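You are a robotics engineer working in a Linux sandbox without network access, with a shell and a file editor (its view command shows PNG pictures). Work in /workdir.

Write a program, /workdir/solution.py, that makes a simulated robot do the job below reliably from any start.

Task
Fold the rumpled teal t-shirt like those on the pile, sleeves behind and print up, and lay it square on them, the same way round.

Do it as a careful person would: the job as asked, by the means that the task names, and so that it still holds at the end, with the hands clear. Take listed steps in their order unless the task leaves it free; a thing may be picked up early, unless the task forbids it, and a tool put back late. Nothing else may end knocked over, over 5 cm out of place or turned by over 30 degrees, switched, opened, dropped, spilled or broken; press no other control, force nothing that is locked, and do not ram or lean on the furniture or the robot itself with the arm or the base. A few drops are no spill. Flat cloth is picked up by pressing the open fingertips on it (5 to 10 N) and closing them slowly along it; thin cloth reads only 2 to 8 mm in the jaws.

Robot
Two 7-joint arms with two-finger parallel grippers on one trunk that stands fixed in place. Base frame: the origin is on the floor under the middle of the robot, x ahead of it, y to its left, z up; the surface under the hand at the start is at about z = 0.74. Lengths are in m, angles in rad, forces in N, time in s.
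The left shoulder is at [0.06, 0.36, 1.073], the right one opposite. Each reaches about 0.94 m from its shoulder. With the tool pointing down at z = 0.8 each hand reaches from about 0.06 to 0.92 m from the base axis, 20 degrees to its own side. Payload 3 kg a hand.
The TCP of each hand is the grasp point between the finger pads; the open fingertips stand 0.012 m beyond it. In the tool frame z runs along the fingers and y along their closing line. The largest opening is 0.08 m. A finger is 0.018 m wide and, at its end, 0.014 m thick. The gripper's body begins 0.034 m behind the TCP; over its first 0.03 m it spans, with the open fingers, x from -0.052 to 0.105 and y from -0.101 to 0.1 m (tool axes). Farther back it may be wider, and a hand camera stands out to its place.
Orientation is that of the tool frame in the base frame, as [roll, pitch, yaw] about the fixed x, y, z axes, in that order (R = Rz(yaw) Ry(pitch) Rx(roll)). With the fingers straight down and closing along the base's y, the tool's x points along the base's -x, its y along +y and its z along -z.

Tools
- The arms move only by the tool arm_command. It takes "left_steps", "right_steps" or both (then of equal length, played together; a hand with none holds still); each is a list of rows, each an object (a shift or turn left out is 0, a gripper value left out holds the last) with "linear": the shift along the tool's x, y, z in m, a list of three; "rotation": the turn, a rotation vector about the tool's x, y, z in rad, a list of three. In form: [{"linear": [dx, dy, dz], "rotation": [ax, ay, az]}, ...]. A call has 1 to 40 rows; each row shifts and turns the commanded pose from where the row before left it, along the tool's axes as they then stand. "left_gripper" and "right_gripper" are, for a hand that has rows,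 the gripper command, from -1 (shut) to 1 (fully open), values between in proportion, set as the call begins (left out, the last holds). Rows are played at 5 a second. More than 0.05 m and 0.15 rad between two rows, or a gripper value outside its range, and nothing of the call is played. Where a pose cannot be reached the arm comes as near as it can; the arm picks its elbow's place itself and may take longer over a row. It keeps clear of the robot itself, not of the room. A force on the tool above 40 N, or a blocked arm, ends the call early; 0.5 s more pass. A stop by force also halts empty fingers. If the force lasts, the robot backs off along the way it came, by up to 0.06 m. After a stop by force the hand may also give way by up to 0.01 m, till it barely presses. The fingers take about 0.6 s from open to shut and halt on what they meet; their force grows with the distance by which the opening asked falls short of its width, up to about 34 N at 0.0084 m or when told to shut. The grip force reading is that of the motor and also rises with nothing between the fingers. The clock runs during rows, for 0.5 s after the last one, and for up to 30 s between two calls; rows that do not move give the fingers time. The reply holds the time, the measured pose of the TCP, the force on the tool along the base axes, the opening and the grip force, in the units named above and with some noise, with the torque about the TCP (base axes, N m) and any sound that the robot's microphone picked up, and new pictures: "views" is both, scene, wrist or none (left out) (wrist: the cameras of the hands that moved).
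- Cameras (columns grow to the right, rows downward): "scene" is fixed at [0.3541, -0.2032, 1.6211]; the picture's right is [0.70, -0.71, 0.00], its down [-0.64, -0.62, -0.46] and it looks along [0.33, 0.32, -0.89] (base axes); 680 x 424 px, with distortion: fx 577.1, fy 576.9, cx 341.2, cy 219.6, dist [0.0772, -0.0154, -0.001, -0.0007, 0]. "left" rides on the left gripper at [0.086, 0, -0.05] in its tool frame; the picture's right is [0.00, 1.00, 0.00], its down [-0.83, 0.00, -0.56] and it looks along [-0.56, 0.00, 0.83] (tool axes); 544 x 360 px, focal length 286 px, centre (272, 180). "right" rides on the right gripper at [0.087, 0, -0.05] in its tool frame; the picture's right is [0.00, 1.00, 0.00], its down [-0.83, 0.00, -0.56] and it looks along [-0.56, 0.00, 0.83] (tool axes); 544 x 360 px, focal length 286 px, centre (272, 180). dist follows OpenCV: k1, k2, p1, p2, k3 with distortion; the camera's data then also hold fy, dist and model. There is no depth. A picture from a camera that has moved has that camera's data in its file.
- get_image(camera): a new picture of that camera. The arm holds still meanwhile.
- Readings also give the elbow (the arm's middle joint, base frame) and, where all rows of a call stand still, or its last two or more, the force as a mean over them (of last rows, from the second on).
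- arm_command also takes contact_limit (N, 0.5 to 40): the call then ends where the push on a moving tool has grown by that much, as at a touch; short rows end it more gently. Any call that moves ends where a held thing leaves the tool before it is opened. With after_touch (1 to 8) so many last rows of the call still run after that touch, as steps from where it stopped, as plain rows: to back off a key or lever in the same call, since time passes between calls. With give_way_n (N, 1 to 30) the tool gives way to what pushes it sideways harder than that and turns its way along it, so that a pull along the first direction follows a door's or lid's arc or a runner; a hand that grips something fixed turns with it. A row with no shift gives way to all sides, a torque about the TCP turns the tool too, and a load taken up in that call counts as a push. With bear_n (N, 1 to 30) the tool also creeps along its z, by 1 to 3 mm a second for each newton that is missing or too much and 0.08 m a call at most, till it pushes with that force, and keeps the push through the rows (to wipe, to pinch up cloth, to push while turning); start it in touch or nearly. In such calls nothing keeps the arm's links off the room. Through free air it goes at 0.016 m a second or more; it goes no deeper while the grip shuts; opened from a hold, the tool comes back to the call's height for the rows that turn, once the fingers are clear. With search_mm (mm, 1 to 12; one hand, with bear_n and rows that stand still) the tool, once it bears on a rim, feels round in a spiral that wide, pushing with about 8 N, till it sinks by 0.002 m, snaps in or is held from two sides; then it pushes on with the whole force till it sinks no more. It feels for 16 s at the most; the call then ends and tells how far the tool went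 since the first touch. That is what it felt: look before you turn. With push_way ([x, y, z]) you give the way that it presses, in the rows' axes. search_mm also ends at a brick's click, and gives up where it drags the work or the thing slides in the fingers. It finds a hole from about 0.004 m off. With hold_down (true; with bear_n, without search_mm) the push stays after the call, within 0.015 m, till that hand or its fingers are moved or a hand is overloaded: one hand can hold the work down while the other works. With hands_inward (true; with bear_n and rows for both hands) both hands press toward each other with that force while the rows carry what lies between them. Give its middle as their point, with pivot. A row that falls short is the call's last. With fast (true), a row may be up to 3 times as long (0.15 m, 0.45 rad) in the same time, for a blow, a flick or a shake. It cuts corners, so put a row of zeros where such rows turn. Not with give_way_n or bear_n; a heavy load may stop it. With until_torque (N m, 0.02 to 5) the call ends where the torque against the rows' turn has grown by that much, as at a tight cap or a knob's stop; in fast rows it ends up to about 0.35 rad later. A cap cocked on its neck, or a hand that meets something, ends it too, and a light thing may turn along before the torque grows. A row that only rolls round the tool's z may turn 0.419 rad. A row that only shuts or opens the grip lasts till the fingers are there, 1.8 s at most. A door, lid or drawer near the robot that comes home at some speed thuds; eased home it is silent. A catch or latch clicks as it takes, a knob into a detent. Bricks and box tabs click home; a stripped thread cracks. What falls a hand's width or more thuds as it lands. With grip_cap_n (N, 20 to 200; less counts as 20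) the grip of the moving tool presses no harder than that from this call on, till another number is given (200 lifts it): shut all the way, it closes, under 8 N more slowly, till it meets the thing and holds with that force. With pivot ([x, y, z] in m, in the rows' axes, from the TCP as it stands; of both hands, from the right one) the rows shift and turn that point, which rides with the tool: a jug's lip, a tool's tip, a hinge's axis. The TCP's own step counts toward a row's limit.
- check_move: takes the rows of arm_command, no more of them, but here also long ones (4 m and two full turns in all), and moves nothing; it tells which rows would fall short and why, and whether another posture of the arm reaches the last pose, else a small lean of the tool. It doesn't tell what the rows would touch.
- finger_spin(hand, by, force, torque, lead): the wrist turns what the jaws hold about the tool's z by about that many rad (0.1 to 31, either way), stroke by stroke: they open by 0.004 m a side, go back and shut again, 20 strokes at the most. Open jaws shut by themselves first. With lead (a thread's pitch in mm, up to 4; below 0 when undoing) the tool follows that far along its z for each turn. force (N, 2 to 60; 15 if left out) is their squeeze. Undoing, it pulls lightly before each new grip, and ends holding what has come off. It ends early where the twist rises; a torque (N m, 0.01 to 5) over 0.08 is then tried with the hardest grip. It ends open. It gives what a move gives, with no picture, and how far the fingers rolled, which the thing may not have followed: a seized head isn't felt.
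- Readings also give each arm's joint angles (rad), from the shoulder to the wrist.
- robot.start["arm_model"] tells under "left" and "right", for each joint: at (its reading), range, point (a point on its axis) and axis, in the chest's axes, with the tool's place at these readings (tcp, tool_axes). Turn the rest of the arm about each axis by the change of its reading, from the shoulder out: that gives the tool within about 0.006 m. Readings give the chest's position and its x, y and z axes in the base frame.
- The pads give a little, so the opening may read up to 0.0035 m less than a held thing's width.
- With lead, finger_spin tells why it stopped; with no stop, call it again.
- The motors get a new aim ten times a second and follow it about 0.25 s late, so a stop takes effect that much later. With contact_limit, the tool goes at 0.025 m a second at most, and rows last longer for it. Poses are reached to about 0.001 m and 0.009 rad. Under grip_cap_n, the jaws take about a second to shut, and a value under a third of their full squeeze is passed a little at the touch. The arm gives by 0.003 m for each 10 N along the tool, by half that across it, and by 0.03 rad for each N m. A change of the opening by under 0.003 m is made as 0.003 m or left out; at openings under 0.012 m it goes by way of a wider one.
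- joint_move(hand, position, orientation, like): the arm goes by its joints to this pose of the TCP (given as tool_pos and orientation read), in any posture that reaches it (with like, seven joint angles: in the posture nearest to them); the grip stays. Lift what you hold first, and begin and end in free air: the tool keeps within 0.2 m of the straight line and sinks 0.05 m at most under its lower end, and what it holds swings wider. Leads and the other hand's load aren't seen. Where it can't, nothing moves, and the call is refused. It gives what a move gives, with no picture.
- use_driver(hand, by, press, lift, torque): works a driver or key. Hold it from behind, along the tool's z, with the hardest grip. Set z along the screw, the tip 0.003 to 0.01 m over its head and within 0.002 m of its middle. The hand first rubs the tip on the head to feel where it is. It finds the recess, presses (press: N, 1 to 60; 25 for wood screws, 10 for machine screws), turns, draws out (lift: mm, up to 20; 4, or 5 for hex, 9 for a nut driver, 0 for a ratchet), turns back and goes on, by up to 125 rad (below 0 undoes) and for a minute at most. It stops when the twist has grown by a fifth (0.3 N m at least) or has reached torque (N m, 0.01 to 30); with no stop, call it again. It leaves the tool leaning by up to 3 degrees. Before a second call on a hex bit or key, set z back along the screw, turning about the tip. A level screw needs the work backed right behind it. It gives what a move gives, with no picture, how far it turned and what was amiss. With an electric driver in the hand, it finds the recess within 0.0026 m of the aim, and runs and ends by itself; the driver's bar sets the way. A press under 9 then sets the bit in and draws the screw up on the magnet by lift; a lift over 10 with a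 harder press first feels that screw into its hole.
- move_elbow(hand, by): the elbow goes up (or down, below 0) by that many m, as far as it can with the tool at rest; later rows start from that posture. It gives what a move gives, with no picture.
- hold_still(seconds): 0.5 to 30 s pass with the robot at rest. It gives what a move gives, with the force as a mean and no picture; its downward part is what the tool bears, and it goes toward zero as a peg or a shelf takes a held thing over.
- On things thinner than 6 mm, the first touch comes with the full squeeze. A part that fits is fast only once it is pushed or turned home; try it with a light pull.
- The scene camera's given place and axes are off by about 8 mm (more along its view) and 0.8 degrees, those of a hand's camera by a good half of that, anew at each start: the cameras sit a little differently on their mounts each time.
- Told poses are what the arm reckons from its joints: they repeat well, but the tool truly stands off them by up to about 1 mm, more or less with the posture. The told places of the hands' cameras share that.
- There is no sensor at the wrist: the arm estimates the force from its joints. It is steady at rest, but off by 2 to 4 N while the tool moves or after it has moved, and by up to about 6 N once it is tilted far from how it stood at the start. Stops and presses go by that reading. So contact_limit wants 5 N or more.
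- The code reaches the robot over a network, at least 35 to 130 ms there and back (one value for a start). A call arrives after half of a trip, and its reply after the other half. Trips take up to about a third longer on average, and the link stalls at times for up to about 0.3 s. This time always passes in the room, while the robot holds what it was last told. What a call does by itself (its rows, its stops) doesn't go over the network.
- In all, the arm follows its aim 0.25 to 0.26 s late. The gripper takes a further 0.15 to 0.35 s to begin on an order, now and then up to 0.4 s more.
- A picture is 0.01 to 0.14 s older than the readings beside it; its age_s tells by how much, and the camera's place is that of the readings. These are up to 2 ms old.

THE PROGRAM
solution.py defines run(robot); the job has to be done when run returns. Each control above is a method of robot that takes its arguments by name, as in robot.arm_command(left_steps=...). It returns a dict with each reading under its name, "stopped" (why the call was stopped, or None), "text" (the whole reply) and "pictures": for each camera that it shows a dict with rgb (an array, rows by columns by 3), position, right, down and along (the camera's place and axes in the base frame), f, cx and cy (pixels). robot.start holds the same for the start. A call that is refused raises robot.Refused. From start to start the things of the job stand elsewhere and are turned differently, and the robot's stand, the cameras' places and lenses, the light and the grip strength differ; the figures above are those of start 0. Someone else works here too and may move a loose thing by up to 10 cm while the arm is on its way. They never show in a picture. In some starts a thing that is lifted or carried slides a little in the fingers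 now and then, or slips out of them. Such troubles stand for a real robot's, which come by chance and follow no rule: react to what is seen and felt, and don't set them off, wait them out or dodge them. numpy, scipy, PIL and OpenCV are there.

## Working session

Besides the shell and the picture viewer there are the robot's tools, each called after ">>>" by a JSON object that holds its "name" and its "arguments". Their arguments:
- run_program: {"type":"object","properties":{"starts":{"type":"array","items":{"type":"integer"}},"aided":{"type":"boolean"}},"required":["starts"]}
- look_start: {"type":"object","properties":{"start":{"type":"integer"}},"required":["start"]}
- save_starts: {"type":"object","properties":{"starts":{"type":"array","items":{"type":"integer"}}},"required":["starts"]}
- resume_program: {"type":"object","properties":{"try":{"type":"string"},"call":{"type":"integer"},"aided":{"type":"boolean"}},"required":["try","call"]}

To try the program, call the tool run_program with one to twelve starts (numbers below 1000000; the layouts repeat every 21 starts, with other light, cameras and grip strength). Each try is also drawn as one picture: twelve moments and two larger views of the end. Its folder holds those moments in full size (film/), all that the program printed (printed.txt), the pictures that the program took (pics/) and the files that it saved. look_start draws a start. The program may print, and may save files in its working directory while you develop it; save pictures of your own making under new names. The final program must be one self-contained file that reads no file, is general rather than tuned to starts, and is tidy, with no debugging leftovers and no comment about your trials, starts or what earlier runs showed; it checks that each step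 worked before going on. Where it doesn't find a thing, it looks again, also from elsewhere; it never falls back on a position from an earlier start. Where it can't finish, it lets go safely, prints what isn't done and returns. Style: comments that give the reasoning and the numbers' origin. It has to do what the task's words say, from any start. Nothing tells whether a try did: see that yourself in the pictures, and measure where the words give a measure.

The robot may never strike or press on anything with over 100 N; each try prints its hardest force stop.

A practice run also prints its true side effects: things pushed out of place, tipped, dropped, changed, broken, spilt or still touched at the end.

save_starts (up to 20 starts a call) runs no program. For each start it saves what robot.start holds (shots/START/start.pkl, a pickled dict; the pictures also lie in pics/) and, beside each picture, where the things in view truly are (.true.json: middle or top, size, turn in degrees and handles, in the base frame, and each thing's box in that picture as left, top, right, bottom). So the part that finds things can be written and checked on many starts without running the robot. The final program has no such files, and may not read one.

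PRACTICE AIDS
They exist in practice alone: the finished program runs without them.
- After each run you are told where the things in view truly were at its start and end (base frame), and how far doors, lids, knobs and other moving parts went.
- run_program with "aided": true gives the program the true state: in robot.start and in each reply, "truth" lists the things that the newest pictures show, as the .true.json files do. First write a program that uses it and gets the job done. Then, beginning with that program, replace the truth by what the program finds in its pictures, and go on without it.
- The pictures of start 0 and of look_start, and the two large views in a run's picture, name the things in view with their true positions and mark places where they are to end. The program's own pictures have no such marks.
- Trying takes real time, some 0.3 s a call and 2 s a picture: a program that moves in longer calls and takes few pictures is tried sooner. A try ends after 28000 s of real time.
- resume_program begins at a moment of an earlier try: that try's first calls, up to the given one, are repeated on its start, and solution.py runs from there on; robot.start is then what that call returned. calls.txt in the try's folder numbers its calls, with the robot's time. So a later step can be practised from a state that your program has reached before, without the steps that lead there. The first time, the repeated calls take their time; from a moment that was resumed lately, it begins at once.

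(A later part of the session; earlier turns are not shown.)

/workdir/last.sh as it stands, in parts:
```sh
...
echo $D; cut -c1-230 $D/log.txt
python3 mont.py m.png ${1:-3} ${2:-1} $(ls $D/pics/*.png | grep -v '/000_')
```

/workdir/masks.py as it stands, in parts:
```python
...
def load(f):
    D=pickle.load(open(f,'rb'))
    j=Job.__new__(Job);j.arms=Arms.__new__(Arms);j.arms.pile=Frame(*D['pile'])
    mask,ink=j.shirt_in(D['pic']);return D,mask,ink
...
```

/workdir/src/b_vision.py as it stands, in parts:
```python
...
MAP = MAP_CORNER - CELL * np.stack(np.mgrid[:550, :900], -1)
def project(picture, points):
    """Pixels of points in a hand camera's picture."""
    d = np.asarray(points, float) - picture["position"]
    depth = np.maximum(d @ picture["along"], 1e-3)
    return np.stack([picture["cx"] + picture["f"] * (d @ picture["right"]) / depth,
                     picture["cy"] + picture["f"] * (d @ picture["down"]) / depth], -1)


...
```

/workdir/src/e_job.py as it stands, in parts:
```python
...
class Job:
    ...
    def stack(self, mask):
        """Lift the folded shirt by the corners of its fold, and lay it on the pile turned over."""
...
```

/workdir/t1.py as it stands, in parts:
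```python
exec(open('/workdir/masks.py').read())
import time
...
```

```bash
cd /workdir; cat seq.py; python3 seq.py 022 0.45 '*heap_l,*shaken_l,*turned_l,*tucked_l,*strip_l,*packet_l' 25 28 34 36; python3 -c "
from PIL import Image; print(Image.open('m.png').size)"
```

```text
import sys,glob,os,pickle
os.chdir('/workdir')
for f in 'a_head b_vision'.split(): exec(open('src/%s.py'%f).read())
# seq.py runno scale glob [starts]: one row per start of the overview pictures
no,sc,pat=sys.argv[1],float(sys.argv[2]),sys.argv[3];only=sys.argv[4:]
rows=[]
for d in sorted(glob.glob('runs/%s_*'%no),key=lambda s:int(s.split('start')[1].split('_')[0])):
    if only and d.split('start')[1] not in only: continue
    row=[]
    for f in sorted(sum([glob.glob(d+'/'+p+'.pkl') for p in pat.split(',')],[])):
        D=pickle.load(open(f,'rb'));c=D['centre'];r=CELL/sc;n=int(0.23/r);m=int(0.3/r)
        X,Y=np.meshgrid(c[0]-0.02-r*np.arange(-n,n),c[1]-r*np.arange(-m,m),indexing='ij')
        uv=project(D['pic'],np.stack([X,Y,np.full_like(X,0.744)],-1)).astype('f4')
        im=cv2.remap(D['pic']['rgb'],uv[...,0],uv[...,1],cv2.INTER_LINEAR)[...,::-1]
        im=np.ascontiguousarray((255*(im/255.)**0.65).astype('u1'))
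        px=lambda q:(int(m+(c[1]-q[1])/r),int(n+(c[0]-0.02-q[0])/r))
        for t in D.get('truth') or []:
            if t['name']=='teal t-shirt':
                for i,q in enumerate(t['own_corners']+[t['neck']]): cv2.circle(im,px(q),2,[(0,0,255),(0,128,255),(255,0,255),(255,0,0),(255,255,255)][i],-1)
        for q in D['marks']: cv2.drawMarker(im,px(q),(0,255,255),cv2.MARKER_CROSS,7)
        cv2.putText(im,d[14:]+'/'+os.path.basename(f)[:7],(3,12),0,0.4,(0,0,0),1);row.append(im)
    if row: rows.append(row)
per=max(1,1980//rows[0][0].shape[1]);Z=np.zeros_like(rows[0][0])
if max(map(len,rows))*2<=per: rows=[sum([r+[Z]*(max(map(len,rows))-len(r)) for r in rows],[])];per-=per%1
rows=[r[i:i+per] for r in rows for i in range(0,len(r),per)];n=max(map(len,rows))
cv2.imwrite('m.png',np.vstack([np.hstack(r+[Z]*(n-len(r))) for r in rows]))
(1474, 408)
```

View /workdir/m.png

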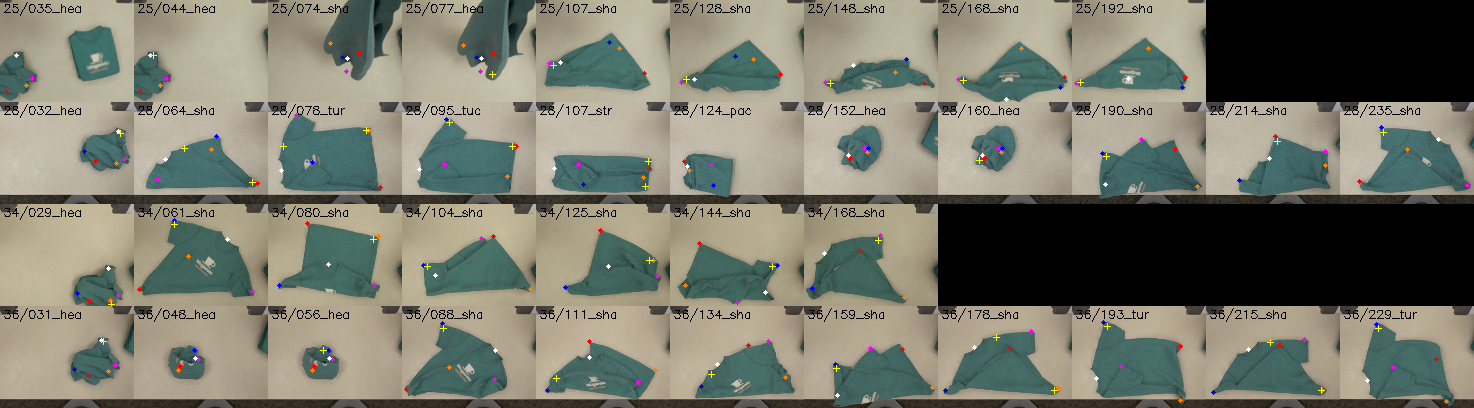

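```bash
cd /workdir; python3 seq.py 022 1.1 '*shaken_l,*turned_l' 25 34 36 28; python3 -c "
from PIL import Image; print(Image.open('m.png').size)"
```

```text
(1980, 1260)
```

View /workdir/m.png

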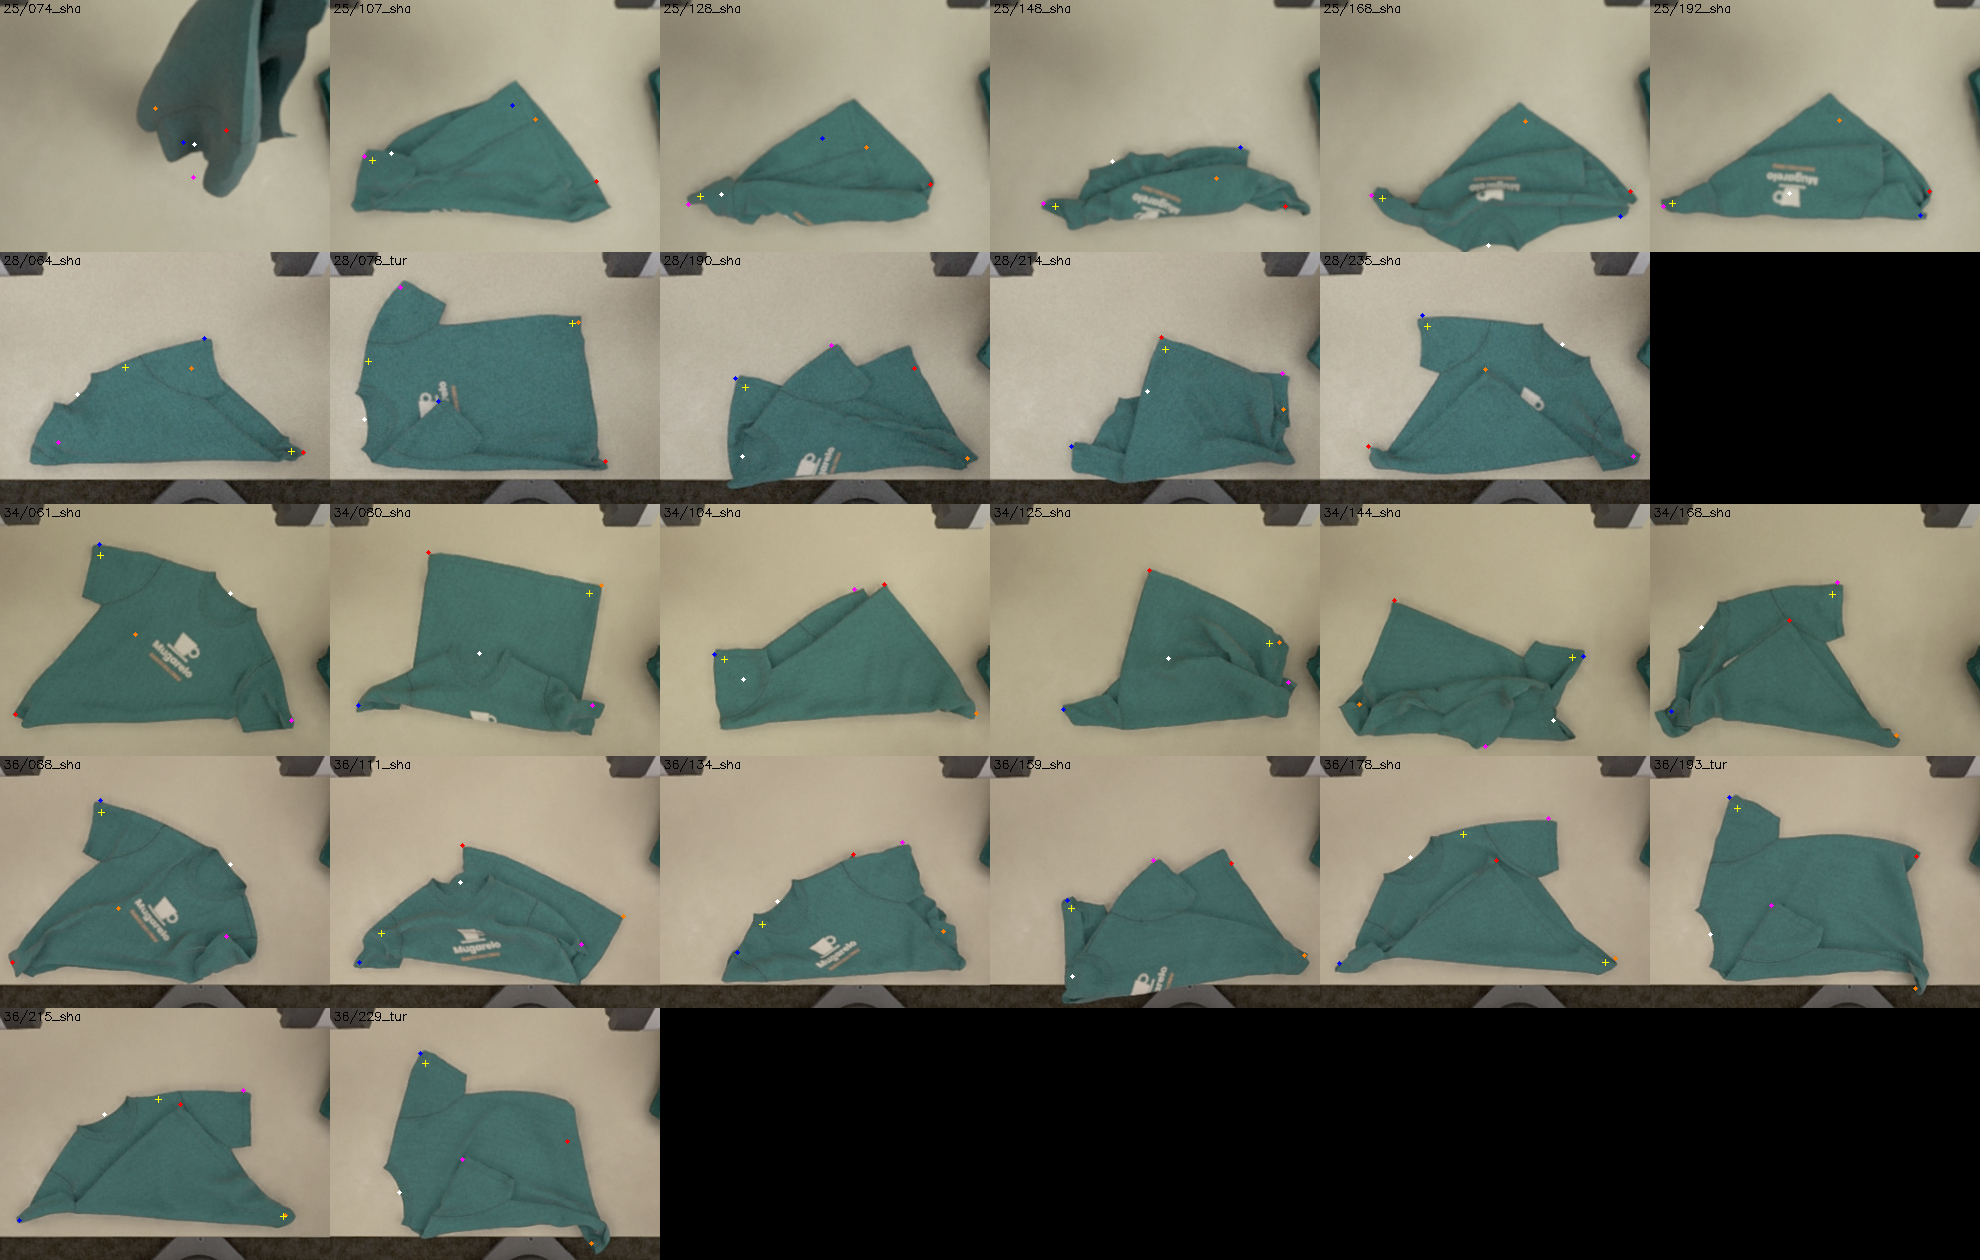

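```bash
cd /workdir; ls runs/022_start24 | grep -v pkl; cat neat.py; python3 neat.py '022_*/*lies_neatly_r'; python3 wid.py 022
```

```text
calls.txt
film
film.png
log.txt
pics
printed.txt
solution.py
from masks import *
ims=[]
for f in files(sys.argv[1]):
    D=pickle.load(open(f,'rb'));pile=Frame(*D['pile']);T={t['name']:t for t in D['truth'] or []}
    r=0.00075;n=int(0.17/r);m=int(0.15/r);z=PILE_TOP+0.012
    A,B=np.meshgrid(-r*np.arange(-n,n),-r*np.arange(-m,m),indexing='ij')
    W=pile.world(np.stack([A,B],-1))
    uv=project(D['pic'],np.dstack([W,np.full_like(A,z)])).astype('f4')
    im=cv2.remap(D['pic']['rgb'],uv[...,0],uv[...,1],cv2.INTER_CUBIC)[...,::-1]
    im=np.ascontiguousarray((255*(im/255.)**0.65).astype('u1'))
    def px(q): l=pile.local(q);return (int(m-l[1]/r),int(n-l[0]/r))
    for q in pile.world(FOLDED): cv2.circle(im,px(q),1,(0,255,255),-1)
    t=T.get('teal t-shirt')
    if t:
        for i,q in enumerate(t['own_corners']+[t['neck']]): cv2.circle(im,px(q),3,[(0,0,255),(0,128,255),(255,0,255),(255,0,0),(255,255,255)][i],-1)
    cv2.putText(im,f[5:-4],(3,12),0,0.4,(0,0,0),1);ims.append(im)
    if len(sys.argv)>2: print(f,pile.origin.round(3),round(pile.heading,3),D['truth'])
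save(ims,4)
start20/184_strip_l collar..hem far [75 78 77 78 78 75 64] near [-64 -69 -74 -79 -78 -78 -75] w [140 148 152 158 156 154 140] neck 24
start21/168_strip_l collar..hem far [82 81 81 82 82 80 82] near [-67 -78 -80 -74 -68 -70 -71] w [149 160 161 156 150 151 153] neck 30
start24/124_strip_l collar..hem far [75 76 77 81 81 77 69] near [-71 -77 -81 -81 -79 -79 -80] w [146 154 158 162 160 156 150] neck 16
start26/106_strip_l collar..hem far [78 80 78 80 82 82 75] near [-71 -77 -79 -81 -81 -78 -78] w [150 158 157 161 163 160 154] neck 16
start28/107_strip_l collar..hem far [77 78 79 78 80 77 72] near [-72 -77 -80 -79 -79 -76 -69] w [150 156 160 158 160 154 142] neck 19
start30/090_strip_l collar..hem far [79 86 81 79 84 88 84] near [-83 -87 -83 -77 -80 -84 -88] w [162 173 164 156 165 173 173] neck 1
start32/150_strip_l collar..hem far [76 81 80 80 80 84 85] near [-83 -85 -82 -83 -82 -85 -87] w [160 167 163 163 163 170 172] neck 3
start33/126_strip_l collar..hem far [82 82 83 84 82 80 74] near [-77 -81 -83 -82 -77 -80 -79] w [160 163 167 166 160 161 153] neck 19
start37/135_strip_l collar..hem far [83 85 83 83 84 79 69] near [-80 -85 -82 -84 -83 -85 -73] w [164 170 166 167 167 164 142] neck 13
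start20/201_packet_l collar..fold far [66 74 80 79 80] near [-68 -67 -71 -78 -81] w [134 142 152 158 162] [0.224 0.164]
start21/184_packet_l collar..fold far [89 86 85 85 88] near [-79 -80 -89 -75 -75] w [168 166 174 161 163] [0.214 0.181]
start24/138_packet_l collar..fold far [73 76 80 84 84] near [-76 -81 -81 -82 -84] w [150 158 162 167 169] [0.214 0.173]
start26/123_packet_l collar..fold far [74 77 83 81 83] near [-76 -74 -76 -81 -84] w [150 152 160 163 167] [0.214 0.17 ]
start28/124_packet_l collar..fold far [76 80 85 82 84] near [-67 -74 -75 -82 -85] w [144 154 160 165 169] [0.219 0.172]
start30/107_packet_l collar..fold far [95 96 91 90 88] near [-97 -88 -83 -80 -77] w [192 185 174 171 165] [0.211 0.196]
start32/166_packet_l collar..fold far [87 87 84 82 84] near [-87 -86 -88 -85 -84] w [175 173 172 167 168] [0.217 0.179]
start33/142_packet_l collar..fold far [83 87 85 84 87] near [-69 -73 -79 -83 -87] w [153 160 165 167 174] [0.221 0.178]
start37/152_packet_l collar..fold far [84 88 89 87 89] near [-72 -81 -89 -88 -88] w [156 169 179 175 177] [0.22  0.182]
start21/205_lies_neatly_r collar..fold far [96 95 84 83 83] near [ -90 -105  -99  -87  -83] w [186 200 184 170 166] [-0.113  0.12 ] ink [-0.027  0.016] 0.0039 0.817 [[-102, 80], [-107, -80], [91, -84], [117, 76]]
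start21/222_lies_neatly_r collar..fold far [96 91 86 83 82] near [-102 -106  -96  -87  -82] w [199 198 183 170 165] [-0.111  0.127] ink [-0.019  0.016] 0.0038 0.817 [[-100, -79], [100, -83], [123, 76], [-94, 81]]
start24/159_lies_neatly_r collar..fold far [80 95 96 84 78] near [-87 -88 -88 -84 -83] w [168 184 184 168 162] [-0.113  0.104] ink [-0.038  0.003] 0.0037 0.819 [[-101, -85], [95, -85], [112, 65], [-108, 76]]
start24/166_lies_neatly_r collar..fold far [86 97 95 85 82] near [-88 -89 -86 -80 -81] w [174 186 182 166 164] [-0.108  0.11 ] ink [-0.034  0.005] 0.0037 0.819 [[-99, -81], [97, -86], [119, 64], [-101, 81]]
start26/146_lies_neatly_r collar..fold far [87 88 81 80 80] near [-111 -115 -105  -93  -82] w [198 203 187 173 163] [-0.11   0.131] ink [-0.018 -0.025] 0.0039 0.821 [[-110, -74], [82, -115], [107, 85], [-74, 81]]
start26/153_lies_neatly_r collar..fold far [82 83 81 79 78] near [-111 -118 -111  -97  -86] w [194 202 192 177 165] [-0.112  0.128] ink [-0.021 -0.03 ] 0.0039 0.82 [[-113, -78], [79, -119], [106, 80], [-76, 78]]
start30/130_lies_neatly_r collar..fold far [84 89 83 80 79] near [-102 -102  -98  -89  -83] w [186 192 181 169 163] [-0.112  0.11 ] ink [-0.033 -0.02 ] 0.0041 0.821 [[-108, 68], [-106, -80], [87, -103], [103, 67]]
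start30/137_lies_neatly_r collar..fold far [78 81 78 76 76] near [-110 -111 -106  -97  -90] w [188 192 184 174 166] [-0.115  0.108] ink [-0.036 -0.026] 0.0042 0.82 [[-110, 64], [-111, -86], [87, -106], [102, 58]]
start32/187_lies_neatly_r collar..fold far [101 103  88  89  91] near [-123 -120 -108  -93  -85] w [224 223 196 182 176] [-0.107  0.125] ink [-0.021 -0.013] 0.0034 0.821 [[-101, -83], [89, -129], [101, 84], [-96, 77]]
start33/158_lies_neatly_r collar..fold far [85 85 83 82 82] near [ -94 -102  -97  -91  -89] w [180 188 180 174 172] [-0.112  0.106] ink [-0.041  0.004] 0.0036 0.818 [[-102, 81], [-108, -91], [89, -89], [92, 85]]
start37/176_lies_neatly_r collar..fold far [98 98 92 87 87] near [ -92 -101  -98  -90  -91] w [190 200 190 178 178] [-0.111  0.116] ink [-0.023  0.002] 0.0039 0.816 [[-109, 83], [-104, -88], [108, -71], [94, 95]]
start37/193_lies_neatly_r collar..fold far [86 86 86 83 87] near [ -99 -109 -105  -94  -90] w [186 196 192 178 178] [-0.108  0.117] ink [-0.025 -0.002] 0.004 0.816 [[-103, 85], [-109, -86], [103, -85], [102, 82]]
```

View /workdir/m.png

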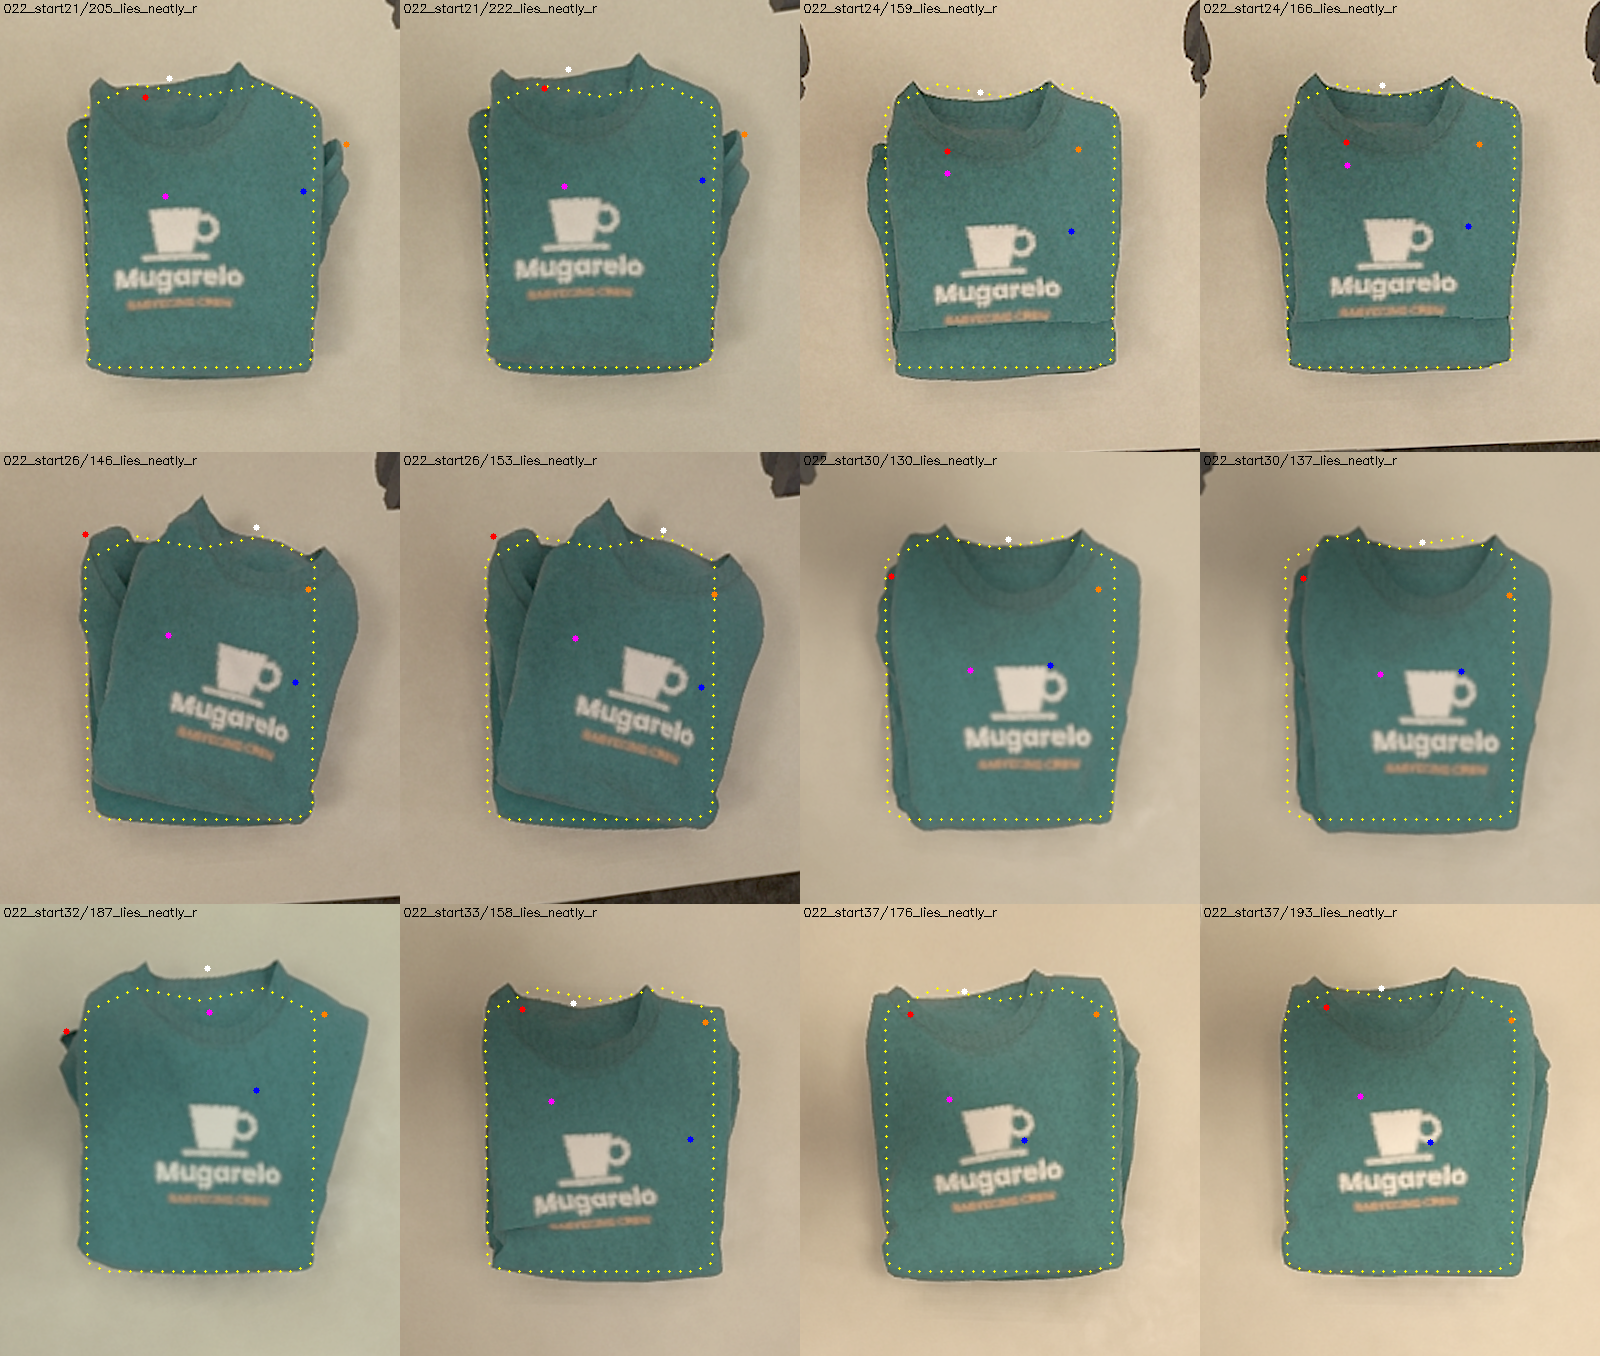

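```bash
cd /workdir; ls runs/022_start26/pics | tail -n 22; sed -n '/STAGE strip/,$p' runs/022_start26/log.txt | cut -c1-230; cat sh.py
```

```text
131_right.json
131_right.png
132_left.json
132_left.png
151_right.json
151_right.png
152_left.json
152_left.png
158_right.json
158_right.png
169_scene.json
169_scene.png
171_scene.json
171_scene.png
177_right.json
177_right.png
183_right.json
183_right.png
185_right.json
185_right.png
190_scene.json
190_scene.png
STAGE strip
103 t=226.2 step/look L [0.587 0.11  1.183] w79.8 g0 fz2 R [ 0.673 -0.385  1.072] w80.1 g0 fz-2  r4
104 t=227.6 joint_move left [0.44 0.3  0.   1.38 0.   1.76 0.48] [0.351 0.278 0.061 1.377 0.099 1.766 0.415] [-0. -0. -0.] None
strip [0.434 0.166] 0.9218
107 t=234.0 fold_in_half/pinch_end L [0.638 0.054 0.894] w79.8 g0 fz0 R [ 0.515 -0.221  0.893] w80.1 g0 fz-1  r7
108 t=235.4 joint_move left [-0.21  0.65  1.12  1.79 -0.56  0.85 -2.47] [-0.208  0.717  0.805  1.759 -0.63   0.948 -2.271] [0. 0. 0.] None
109 t=237.1 joint_move right [ 0.65  0.12 -0.56  2.48  0.28  0.57  0.32] [ 0.754  0.106 -0.449  2.477  0.082  0.574  0.236] [0. 0. 0.] None
110 t=239.7 pinch_end/pinch L [ 0.639 -0.087  0.757] w29.7 g0 fz6 R [ 0.512 -0.08   0.758] w30.1 g0 fz6  r10
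111 t=241.6 pinch/set_jaws L [ 0.64  -0.086  0.757] w12.9 g1 fz5 R [ 0.512 -0.08   0.759] w11.5 g1 fz7  r17
112 t=247.4 pinch/set_jaws L [ 0.64  -0.086  0.757] w5.3 g6 fz6 R [ 0.512 -0.08   0.759] w3.2 g16 fz6  r39
113 t=249.3 pinch/set_jaws L [ 0.639 -0.087  0.757] w8.4 g0 fz5  r15
114 t=250.4 pinch/set_jaws L [ 0.639 -0.087  0.757] w3.8 g32 fz6  r10
   pose [-3.145 -0.199  0.006] [-0.2    0.497 -0.091]
115 t=256.0 fold/carry L [0.638 0.301 0.771] w3.8 g31 fz2 R [0.512 0.293 0.768] w3.2 g16 fz-0  r55
116 t=257.6 brush_off/set_jaws L [0.638 0.301 0.77 ] w55.3 g0 fz1 R [0.512 0.293 0.767] w55.3 g0 fz-1  r21
117 t=259.5 fold_in_half/brush_off L [0.638 0.351 0.84 ] w55.3 g0 fz1 R [0.513 0.343 0.838] w55.3 g0 fz-2  r24
118 t=260.9 fold_in_half/part_hands L [0.638 0.471 0.891] w55.3 g0 fz2 R [0.513 0.223 0.887] w55.3 g0 fz-0  r2
STAGE packet
119 t=266.6 step/look L [0.585 0.11  1.184] w80.1 g0 fz0 R [ 0.672 -0.385  1.073] w80.1 g0 fz1  r6
120 t=268.3 joint_move left [0.44 0.3  0.   1.39 0.   1.76 0.5 ] [0.347 0.271 0.066 1.386 0.096 1.765 0.417] [0. 0. 0.] None
121 t=269.7 joint_move right [-0.04  0.3   0.    1.27  0.    1.8  -0.14] [-0.023  0.529 -0.019  1.269 -0.01   1.792 -0.044] [-0.    -0.001 -0.   ] None
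packet [0.214 0.17 ] 0.9165
124 t=274.3 slide_pile/push_pile L [0.419 0.56  1.06 ] w80.1 g0 fz1 R [ 0.673 -0.411  0.759] w80.1 g0 fz-1  r6
125 t=280.0 slide_pile/push_pile R [ 0.674 -0.287  0.761] w80.1 g0 fz-1  r12
push right [1.439 0.    0.   ] [0.  0.1] False [-0.7, -4.3, -0.9]
126 t=281.4 slide_pile/push_pile R [ 0.669 -0.328  0.881] w80.1 g0 fz-1  r2
127 t=284.8 find_pile/view_pile L [0.419 0.56  1.06 ] w80.1 g0 fz1 R [ 0.671 -0.186  1.073] w80.1 g0 fz-3  r4
pile True [0.001 0.002] -0.0704
129 t=290.0 stack/pinch_end L [0.641 0.277 0.892] w80.1 g0 fz2 R [ 0.507 -0.002  0.894] w80.1 g0 fz-1  r6
130 t=292.4 joint_move left [-0.56  0.65  1.12  2.08 -0.56  0.72 -3.11] [-0.557  0.478  0.724  2.056 -0.457  0.778 -2.697] [-0. -0.  0.] None
131 t=294.0 joint_move right [ 1.03  0.12 -0.56  2.13  0.28  0.69  0.73] [ 1.049  0.349 -0.377  2.129  0.197  0.7    0.538] [-0.  0. -0.] None
132 t=296.4 pinch_end/pinch L [0.645 0.137 0.761] w40.3 g1 fz14 R [0.505 0.138 0.759] w39.9 g0 fz4  r24
133 t=298.6 pinch/set_jaws L [0.647 0.137 0.762] w11.9 g2 fz6 R [0.505 0.139 0.76 ] w11.9 g4 fz2 stopped in row 1 (left hand): the held thing left the tool; the commanded pose is now the measured one r59
134 t=304.3 pinch/set_jaws L [0.647 0.137 0.762] w4.2 g11 fz5 R [0.506 0.139 0.761] w7.0 g24 fz1  r147
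135 t=306.6 pinch/set_jaws L [0.647 0.137 0.762] w6.6 g1 fz6  r60
136 t=308.0 pinch/set_jaws L [0.647 0.138 0.762] w3.2 g43 fz6  r35
   pose [-3.144 -0.292  0.001] [-0.001  0.311  0.006]
137 t=311.1 stack/carry L [0.652 0.265 1.025] w3.2 g43 fz2 R [0.509 0.268 1.023] w7.0 g24 fz-2  r71
   truth [[0.64, 0.29, 0.82], [0.55, 0.3, 0.84], [0.61, 0.25, 0.92], [0.52, 0.29, 0.95], [0.57, 0.27, 0.82]]
139 t=318.1 stack/carry L [ 0.829 -0.124  1.019] w2.8 g42 fz1 R [ 0.82  -0.264  1.022] w6.6 g22 fz-2  r210
   truth [[0.83, -0.12, 0.81], [0.8, -0.24, 0.83], [0.84, -0.16, 0.91], [0.81, -0.26, 0.93], [0.84, -0.2, 0.81]]
141 t=322.8 stack/carry L [ 0.609 -0.109  0.813] w2.8 g41 fz2 R [ 0.6   -0.249  0.812] w6.6 g23 fz1  r113
142 t=324.4 brush_off/set_jaws L [ 0.609 -0.108  0.813] w55.3 g0 fz2 R [ 0.6   -0.251  0.812] w54.9 g0 fz-0  r29
143 t=326.4 stack/brush_off L [ 0.559 -0.105  0.882] w55.3 g0 fz1 R [ 0.551 -0.246  0.881] w54.9 g0 fz-1  r25
144 t=327.5 stack/part_hands L [0.559 0.015 0.932] w55.3 g0 fz2 R [ 0.55  -0.367  0.931] w54.9 g0 fz-0  r2
STAGE stacked
145 t=331.1 lies_neatly/view_pile L [0.422 0.56  1.062] w80.1 g0 fz1 R [ 0.675 -0.184  1.072] w80.1 g0 fz-3  r5
neat [0.028 0.028] 0.0279 [ 0.015 -0.025] 0.0039
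STAGE done
147 t=335.3 slide_pile/push_pile L [0.421 0.561 1.06 ] w80.1 g0 fz2 R [ 0.693 -0.06   0.759] w80.1 g0 fz-2  r5
148 t=341.1 slide_pile/push_pile R [ 0.678 -0.183  0.763] w80.1 g0 fz3  r90
push right [ 1.439 -0.066 -0.496] [-0.002 -0.101] False [0.2, 4.3, 3.0]
149 t=342.4 slide_pile/push_pile R [ 0.683 -0.145  0.882] w80.1 g0 fz-2  r4
150 t=345.6 find_pile/view_pile L [0.419 0.56  1.059] w80.1 g0 fz0 R [ 0.66  -0.283  1.074] w80.1 g0 fz-4  r4
pile False [-0.01   0.002] -0.1317
152 t=346.9 lies_neatly/view_pile L [0.42  0.561 1.06 ] w80.1 g0 fz-0 R [ 0.662 -0.282  1.073] w80.1 g0 fz-2  r1
neat [0.027 0.028] 0.0322 [ 0.012 -0.03 ] 0.0039
154 t=348.5 put_down/set_jaws L [0.419 0.561 1.06 ] w59.8 g0 fz-1 R [ 0.661 -0.283  1.073] w59.8 g0 fz-1  r2
155 t=349.3 let_go/put_down L [0.42 0.56 1.07] w59.8 g0 fz1 R [ 0.662 -0.282  1.083] w59.8 g0 fz-1  r1
156 t=350.4 put_down/part_hands L [0.419 0.681 1.121] w59.8 g0 fz1 R [ 0.661 -0.403  1.132] w59.8 g0 fz-1  r2
157 t=352.6 _run_code/withdraw L [0.42  0.56  1.059] w80.1 g0 fz1 R [ 0.419 -0.559  1.06 ] w80.1 g0 fz-2  r3
   truth [[0.78, -0.22, 0.78], [0.72, -0.38, 0.79], [0.7, -0.27, 0.81], [0.65, -0.36, 0.8], [0.77, -0.34, 0.77]]
FINISHED done
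from masks import *
ims=[]
for k in sys.argv[3:]:
    r,s,n=k.split('/');f=glob.glob('runs/%s_start%s/%s_*.pkl'%(r,s,n))[0];D,mask,ink=load(f)
    t=[t for t in D['truth'] or [] if t['name']=='teal t-shirt']
    draw=[([q],c,2) for q,c in zip(t[0]['own_corners']+[t[0]['neck']],[(0,0,255),(0,128,255),(255,0,255),(255,0,0),(255,255,255)])] if t else []
    ims.append(tile(D,mask,draw+[(D['marks'],(0,255,255),1)],[k],float(sys.argv[2])))
save(ims,int(sys.argv[1]))
```

```bash
cd /workdir; cat > pk.py <<'E'
import sys,glob,cv2,json,numpy as np
# pk.py run starts: packet picture and the last scene pictures
exec(open('masks.py').read())
rows=[]
for s in sys.argv[2:]:
    d='runs/%s_start%s'%(sys.argv[1],s)
    f=sorted(glob.glob(d+'/*packet_l.pkl'))[0];D,mask,ink=load(f)
    c=MAP[mask].mean(0);r=0.00075;n=200
    X,Y=np.meshgrid(c[0]-r*np.arange(-n,n),c[1]-r*np.arange(-n,n),indexing='ij')
    uv=project(D['pic'],np.stack([X,Y,np.full_like(X,0.75)],-1)).astype('f4')
    im=np.ascontiguousarray(cv2.remap(D['pic']['rgb'],uv[...,0],uv[...,1],cv2.INTER_CUBIC)[...,::-1])
    for q in D['marks']: cv2.drawMarker(im,(int(n+(c[1]-q[1])/r),int(n+(c[0]-q[0])/r)),(0,255,255),cv2.MARKER_CROSS,9)
    cv2.putText(im,s,(3,14),0,0.5,(0,0,0),1)
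    pics=sorted(glob.glob(d+'/pics/*.png'));sc=[p for p in pics if 'scene' in p]
    pair=[(a,b) for a,b in zip(sc,sc[1:]) if int(b.split('/')[-1][:3])-int(a.split('/')[-1][:3])==2][0]
    rows.append(np.hstack([im]+[cv2.imread(p)[:400] for p in pair]))
cv2.imwrite('m.png',(255*(np.vstack(rows)/255.)**0.7).astype('u1'))
E
python3 pk.py 022 26 21 32 24
```

```text
(no output)
```

View /workdir/m.png

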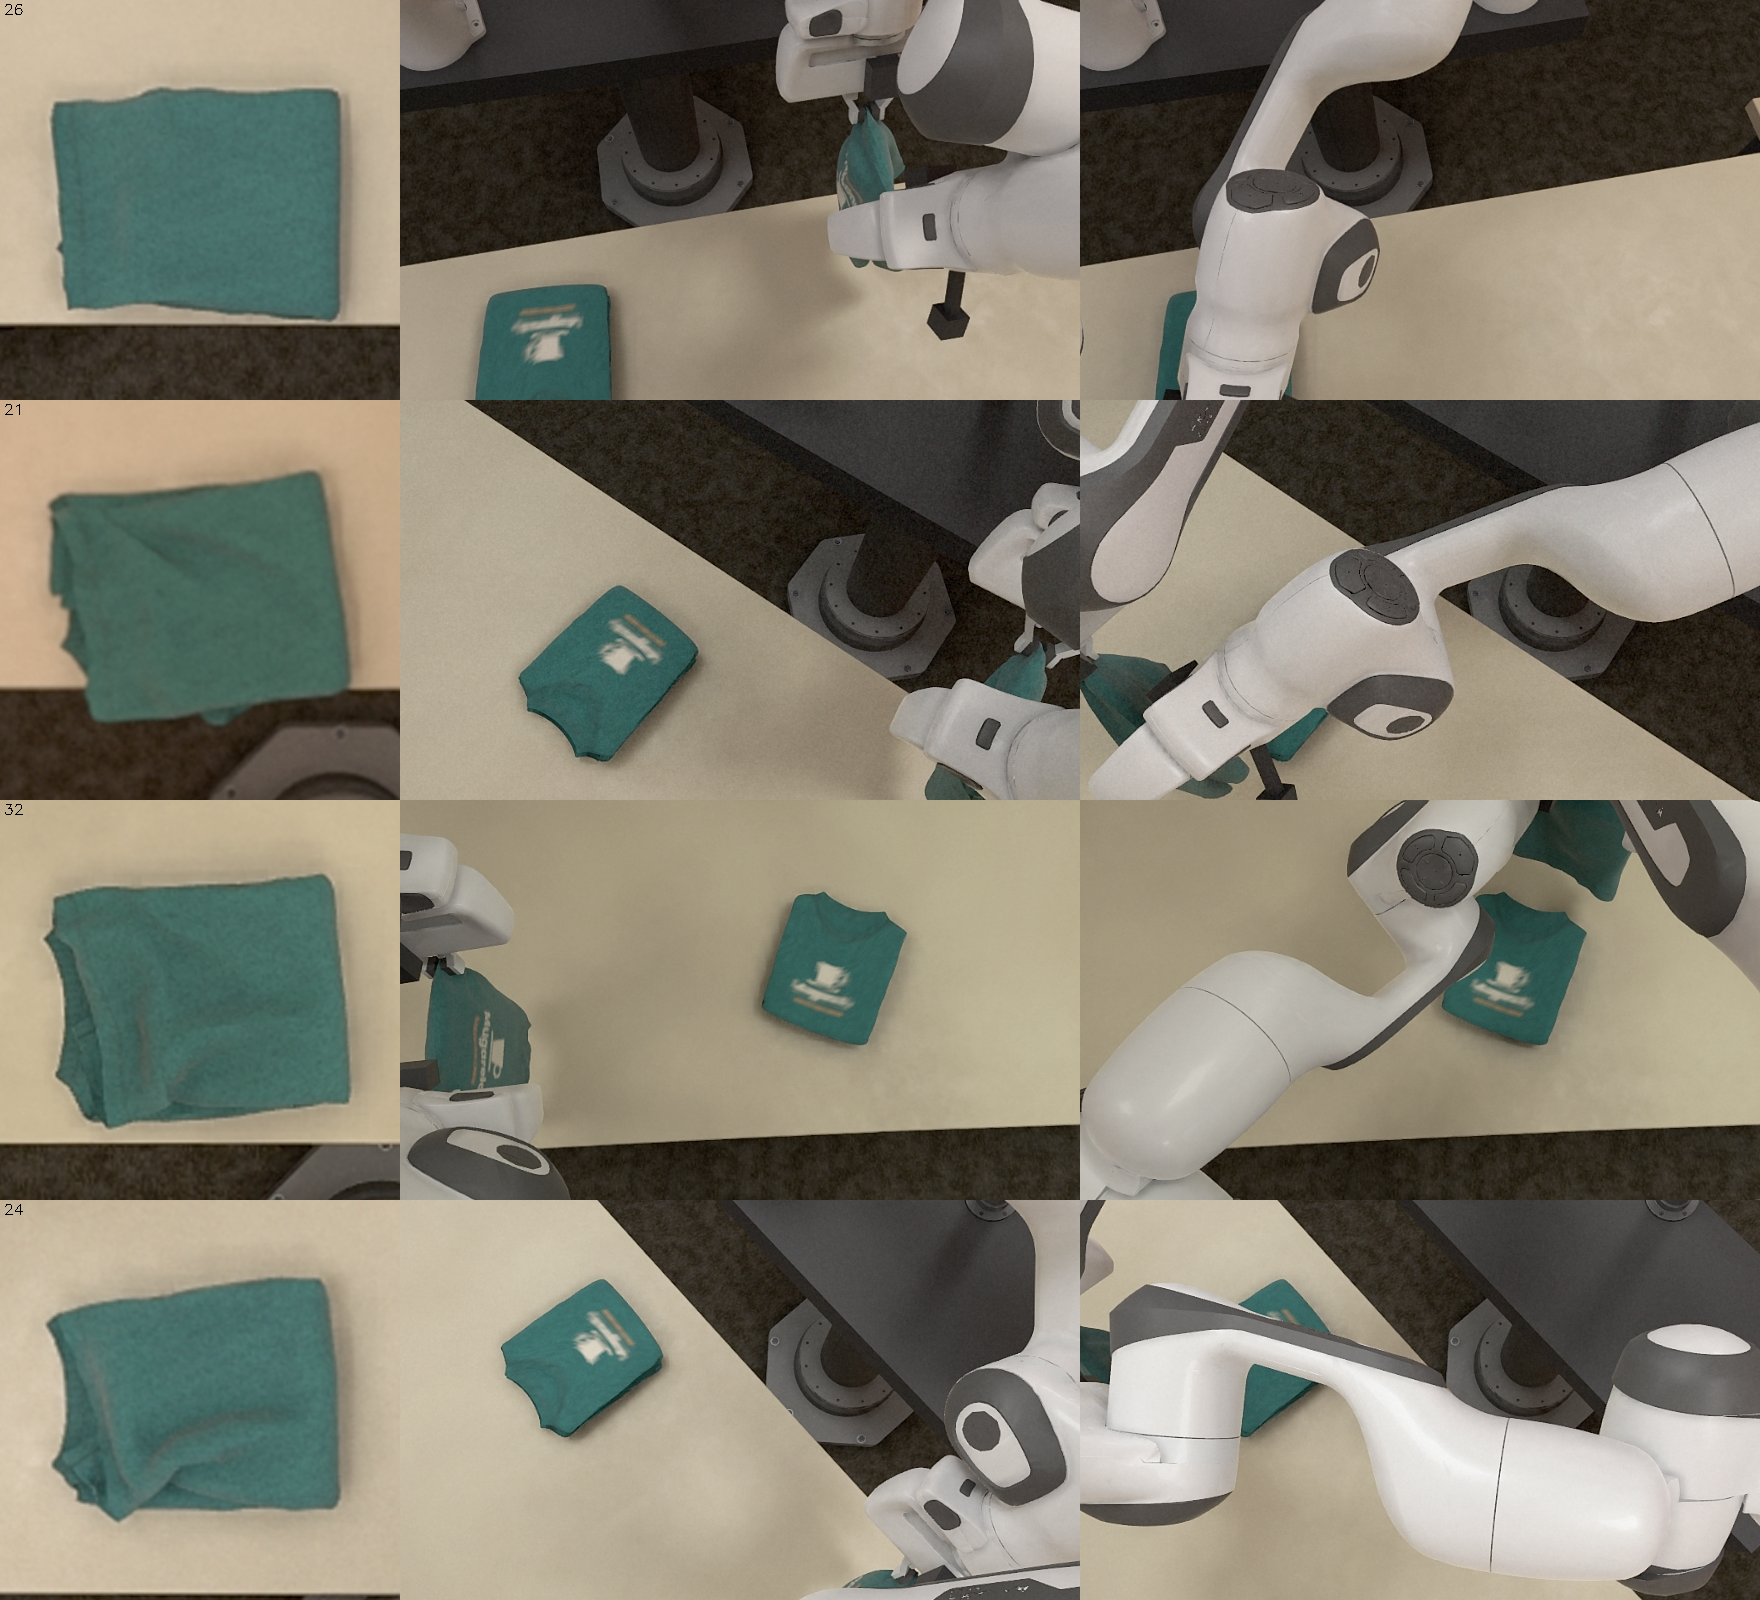

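```bash
cd /workdir; for d in runs/01[5-9]_* runs/02*; do [ -f $d/log.txt ] || continue; awk -v d=$d '/^packet/{p=$0; on=1} on&&/pinch_end\/pinch/{match($0,/L \[[^]]*\]/); a=$0; gsub(/.*pinch_end\/pinch/,"",a); gsub(/\[[^]]*\]/,"",a); first=a} on&&/stack\/carry/&&!c{b=$0; gsub(/.*stack\/carry/,"",b); gsub(/\[[^]]*\]/,"",b); c=1} on&&/^neat/{print d,p,"|",first,"|",b,"|",$0; on=0;c=0}' $d/log.txt; done | sed 's/runs\///;s/  */ /g' | cut -c1-220
```

```text
021_start22 packet [0.214 0.182] 0.9041 | L w40.5 g3 fz15 R w40.0 g0 fz4 r15 | L w7.7 g22 fz-1 R w6.7 g19 fz-2 r42 | neat: no top
021_start23 packet [0.212 0.2 ] 0.8856 | L w40.3 g1 fz14 R w39.9 g0 fz6 r16 | L w8.0 g40 fz-2 R w6.6 g16 fz-1 r37 | neat [-0.003 0.004] -0.0013 0.0166 0.0043
021_start25 packet [0.216 0.204] 0.8811 | L w40.0 g0 fz10 R w39.6 g0 fz8 r10 | L w6.8 g26 fz0 R w7.6 g18 fz-2 r28 | neat [-0.012 0.005] -0.0241 0.0234 0.0035
021_start27 packet [0.21 0.186] 0.9104 | L w40.3 g1 fz15 R w40.0 g0 fz5 r17 | L w7.2 g20 fz-1 R w5.4 g21 fz-0 r44 | neat [-0.007 -0.001] 0.0157 0.011 0.0038
021_start28 packet [0.219 0.175] 0.9038 | L w40.0 g0 fz6 R w39.6 g0 fz9 r31 | L w7.4 g23 fz-2 R w6.5 g26 fz-1 r83 | neat [-0.004 -0.012] -0.1053 0.0238 0.0033
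021_start29 packet [0.221 0.188] 0.8973 | L w40.0 g0 fz11 R w40.0 g0 fz4 r17 | L w7.0 g21 fz-1 R w8.1 g20 fz-2 r53 | neat: no top
021_start37 packet [0.217 0.189] 0.8801 | L w39.5 g0 fz11 R w39.8 g0 fz7 r9 | L w7.6 g24 fz0 R w6.9 g21 fz-1 r29 | neat: no top
022_start21 packet [0.214 0.181] 0.8601 | L w40.1 g1 fz16 R w39.8 g0 fz9 r12 | L w7.5 g24 fz1 R w7.1 g24 fz-2 r36 | neat [0.021 0.029] 0.0207 [0.006 0.016] 0.0039
022_start24 packet [0.214 0.173] 0.8745 | L w40.0 g0 fz11 R w39.4 g0 fz10 r17 | L w7.7 g16 fz1 R w8.0 g17 fz-0 r74 | neat [0.005 0.011] 0.0096 [-0.005 0.003] 0.0037
022_start26 packet [0.214 0.17 ] 0.9165 | L w40.3 g1 fz14 R w39.9 g0 fz4 r24 | L w3.2 g43 fz2 R w7.0 g24 fz-2 r71 | neat [0.028 0.028] 0.0279 [ 0.015 -0.025] 0.0039
022_start30 packet [0.211 0.196] 0.8566 | L w40.3 g1 fz13 R w39.4 g0 fz12 r14 | L w8.1 g7 fz-3 R w7.7 g10 fz-0 r74 | neat [0.009 0.019] 0.0151 [ 0. -0.02] 0.0041
022_start32 packet [0.217 0.179] 0.9154 | L w39.6 g1 fz14 R w39.6 g0 fz11 r13 | L w6.8 g23 fz-1 R w6.4 g15 fz0 r39 | neat [0.019 0.051] 0.0357 [ 0.012 -0.013] 0.0034
022_start33 packet [0.221 0.178] 0.8688 | L w40.1 g0 fz11 R w39.8 g0 fz11 r19 | L w8.3 g15 fz-1 R w6.9 g22 fz-1 r46 | neat [0.005 0.012] 0.0143 [-0.008 0.004] 0.0036
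022_start37 packet [0.22 0.182] 0.8908 | L w40.0 g0 fz10 R w40.0 g0 fz6 r18 | L w7.8 g25 fz1 R w6.4 g18 fz-3 r43 | neat [0.014 0.024] 0.0136 [0.01 0.002] 0.0039
```

```bash
cd /workdir; python3 neat.py '02[01]_*/*lies_neatly_r' ; python3 -c "
from PIL import Image; print(Image.open('m.png').size)"; ls runs | sed 's/_start.*//' | uniq -c | tr '\n' ' '
```

```text
(1600, 1356)
      1 002       1 003       1 004       3 005      12 006       6 007       1 008       6 009      12 010      12 011      12 012       1 013       1 014       6 015       1 016      12 017      12 018      12 019       7 020      12 021      12 022 
```

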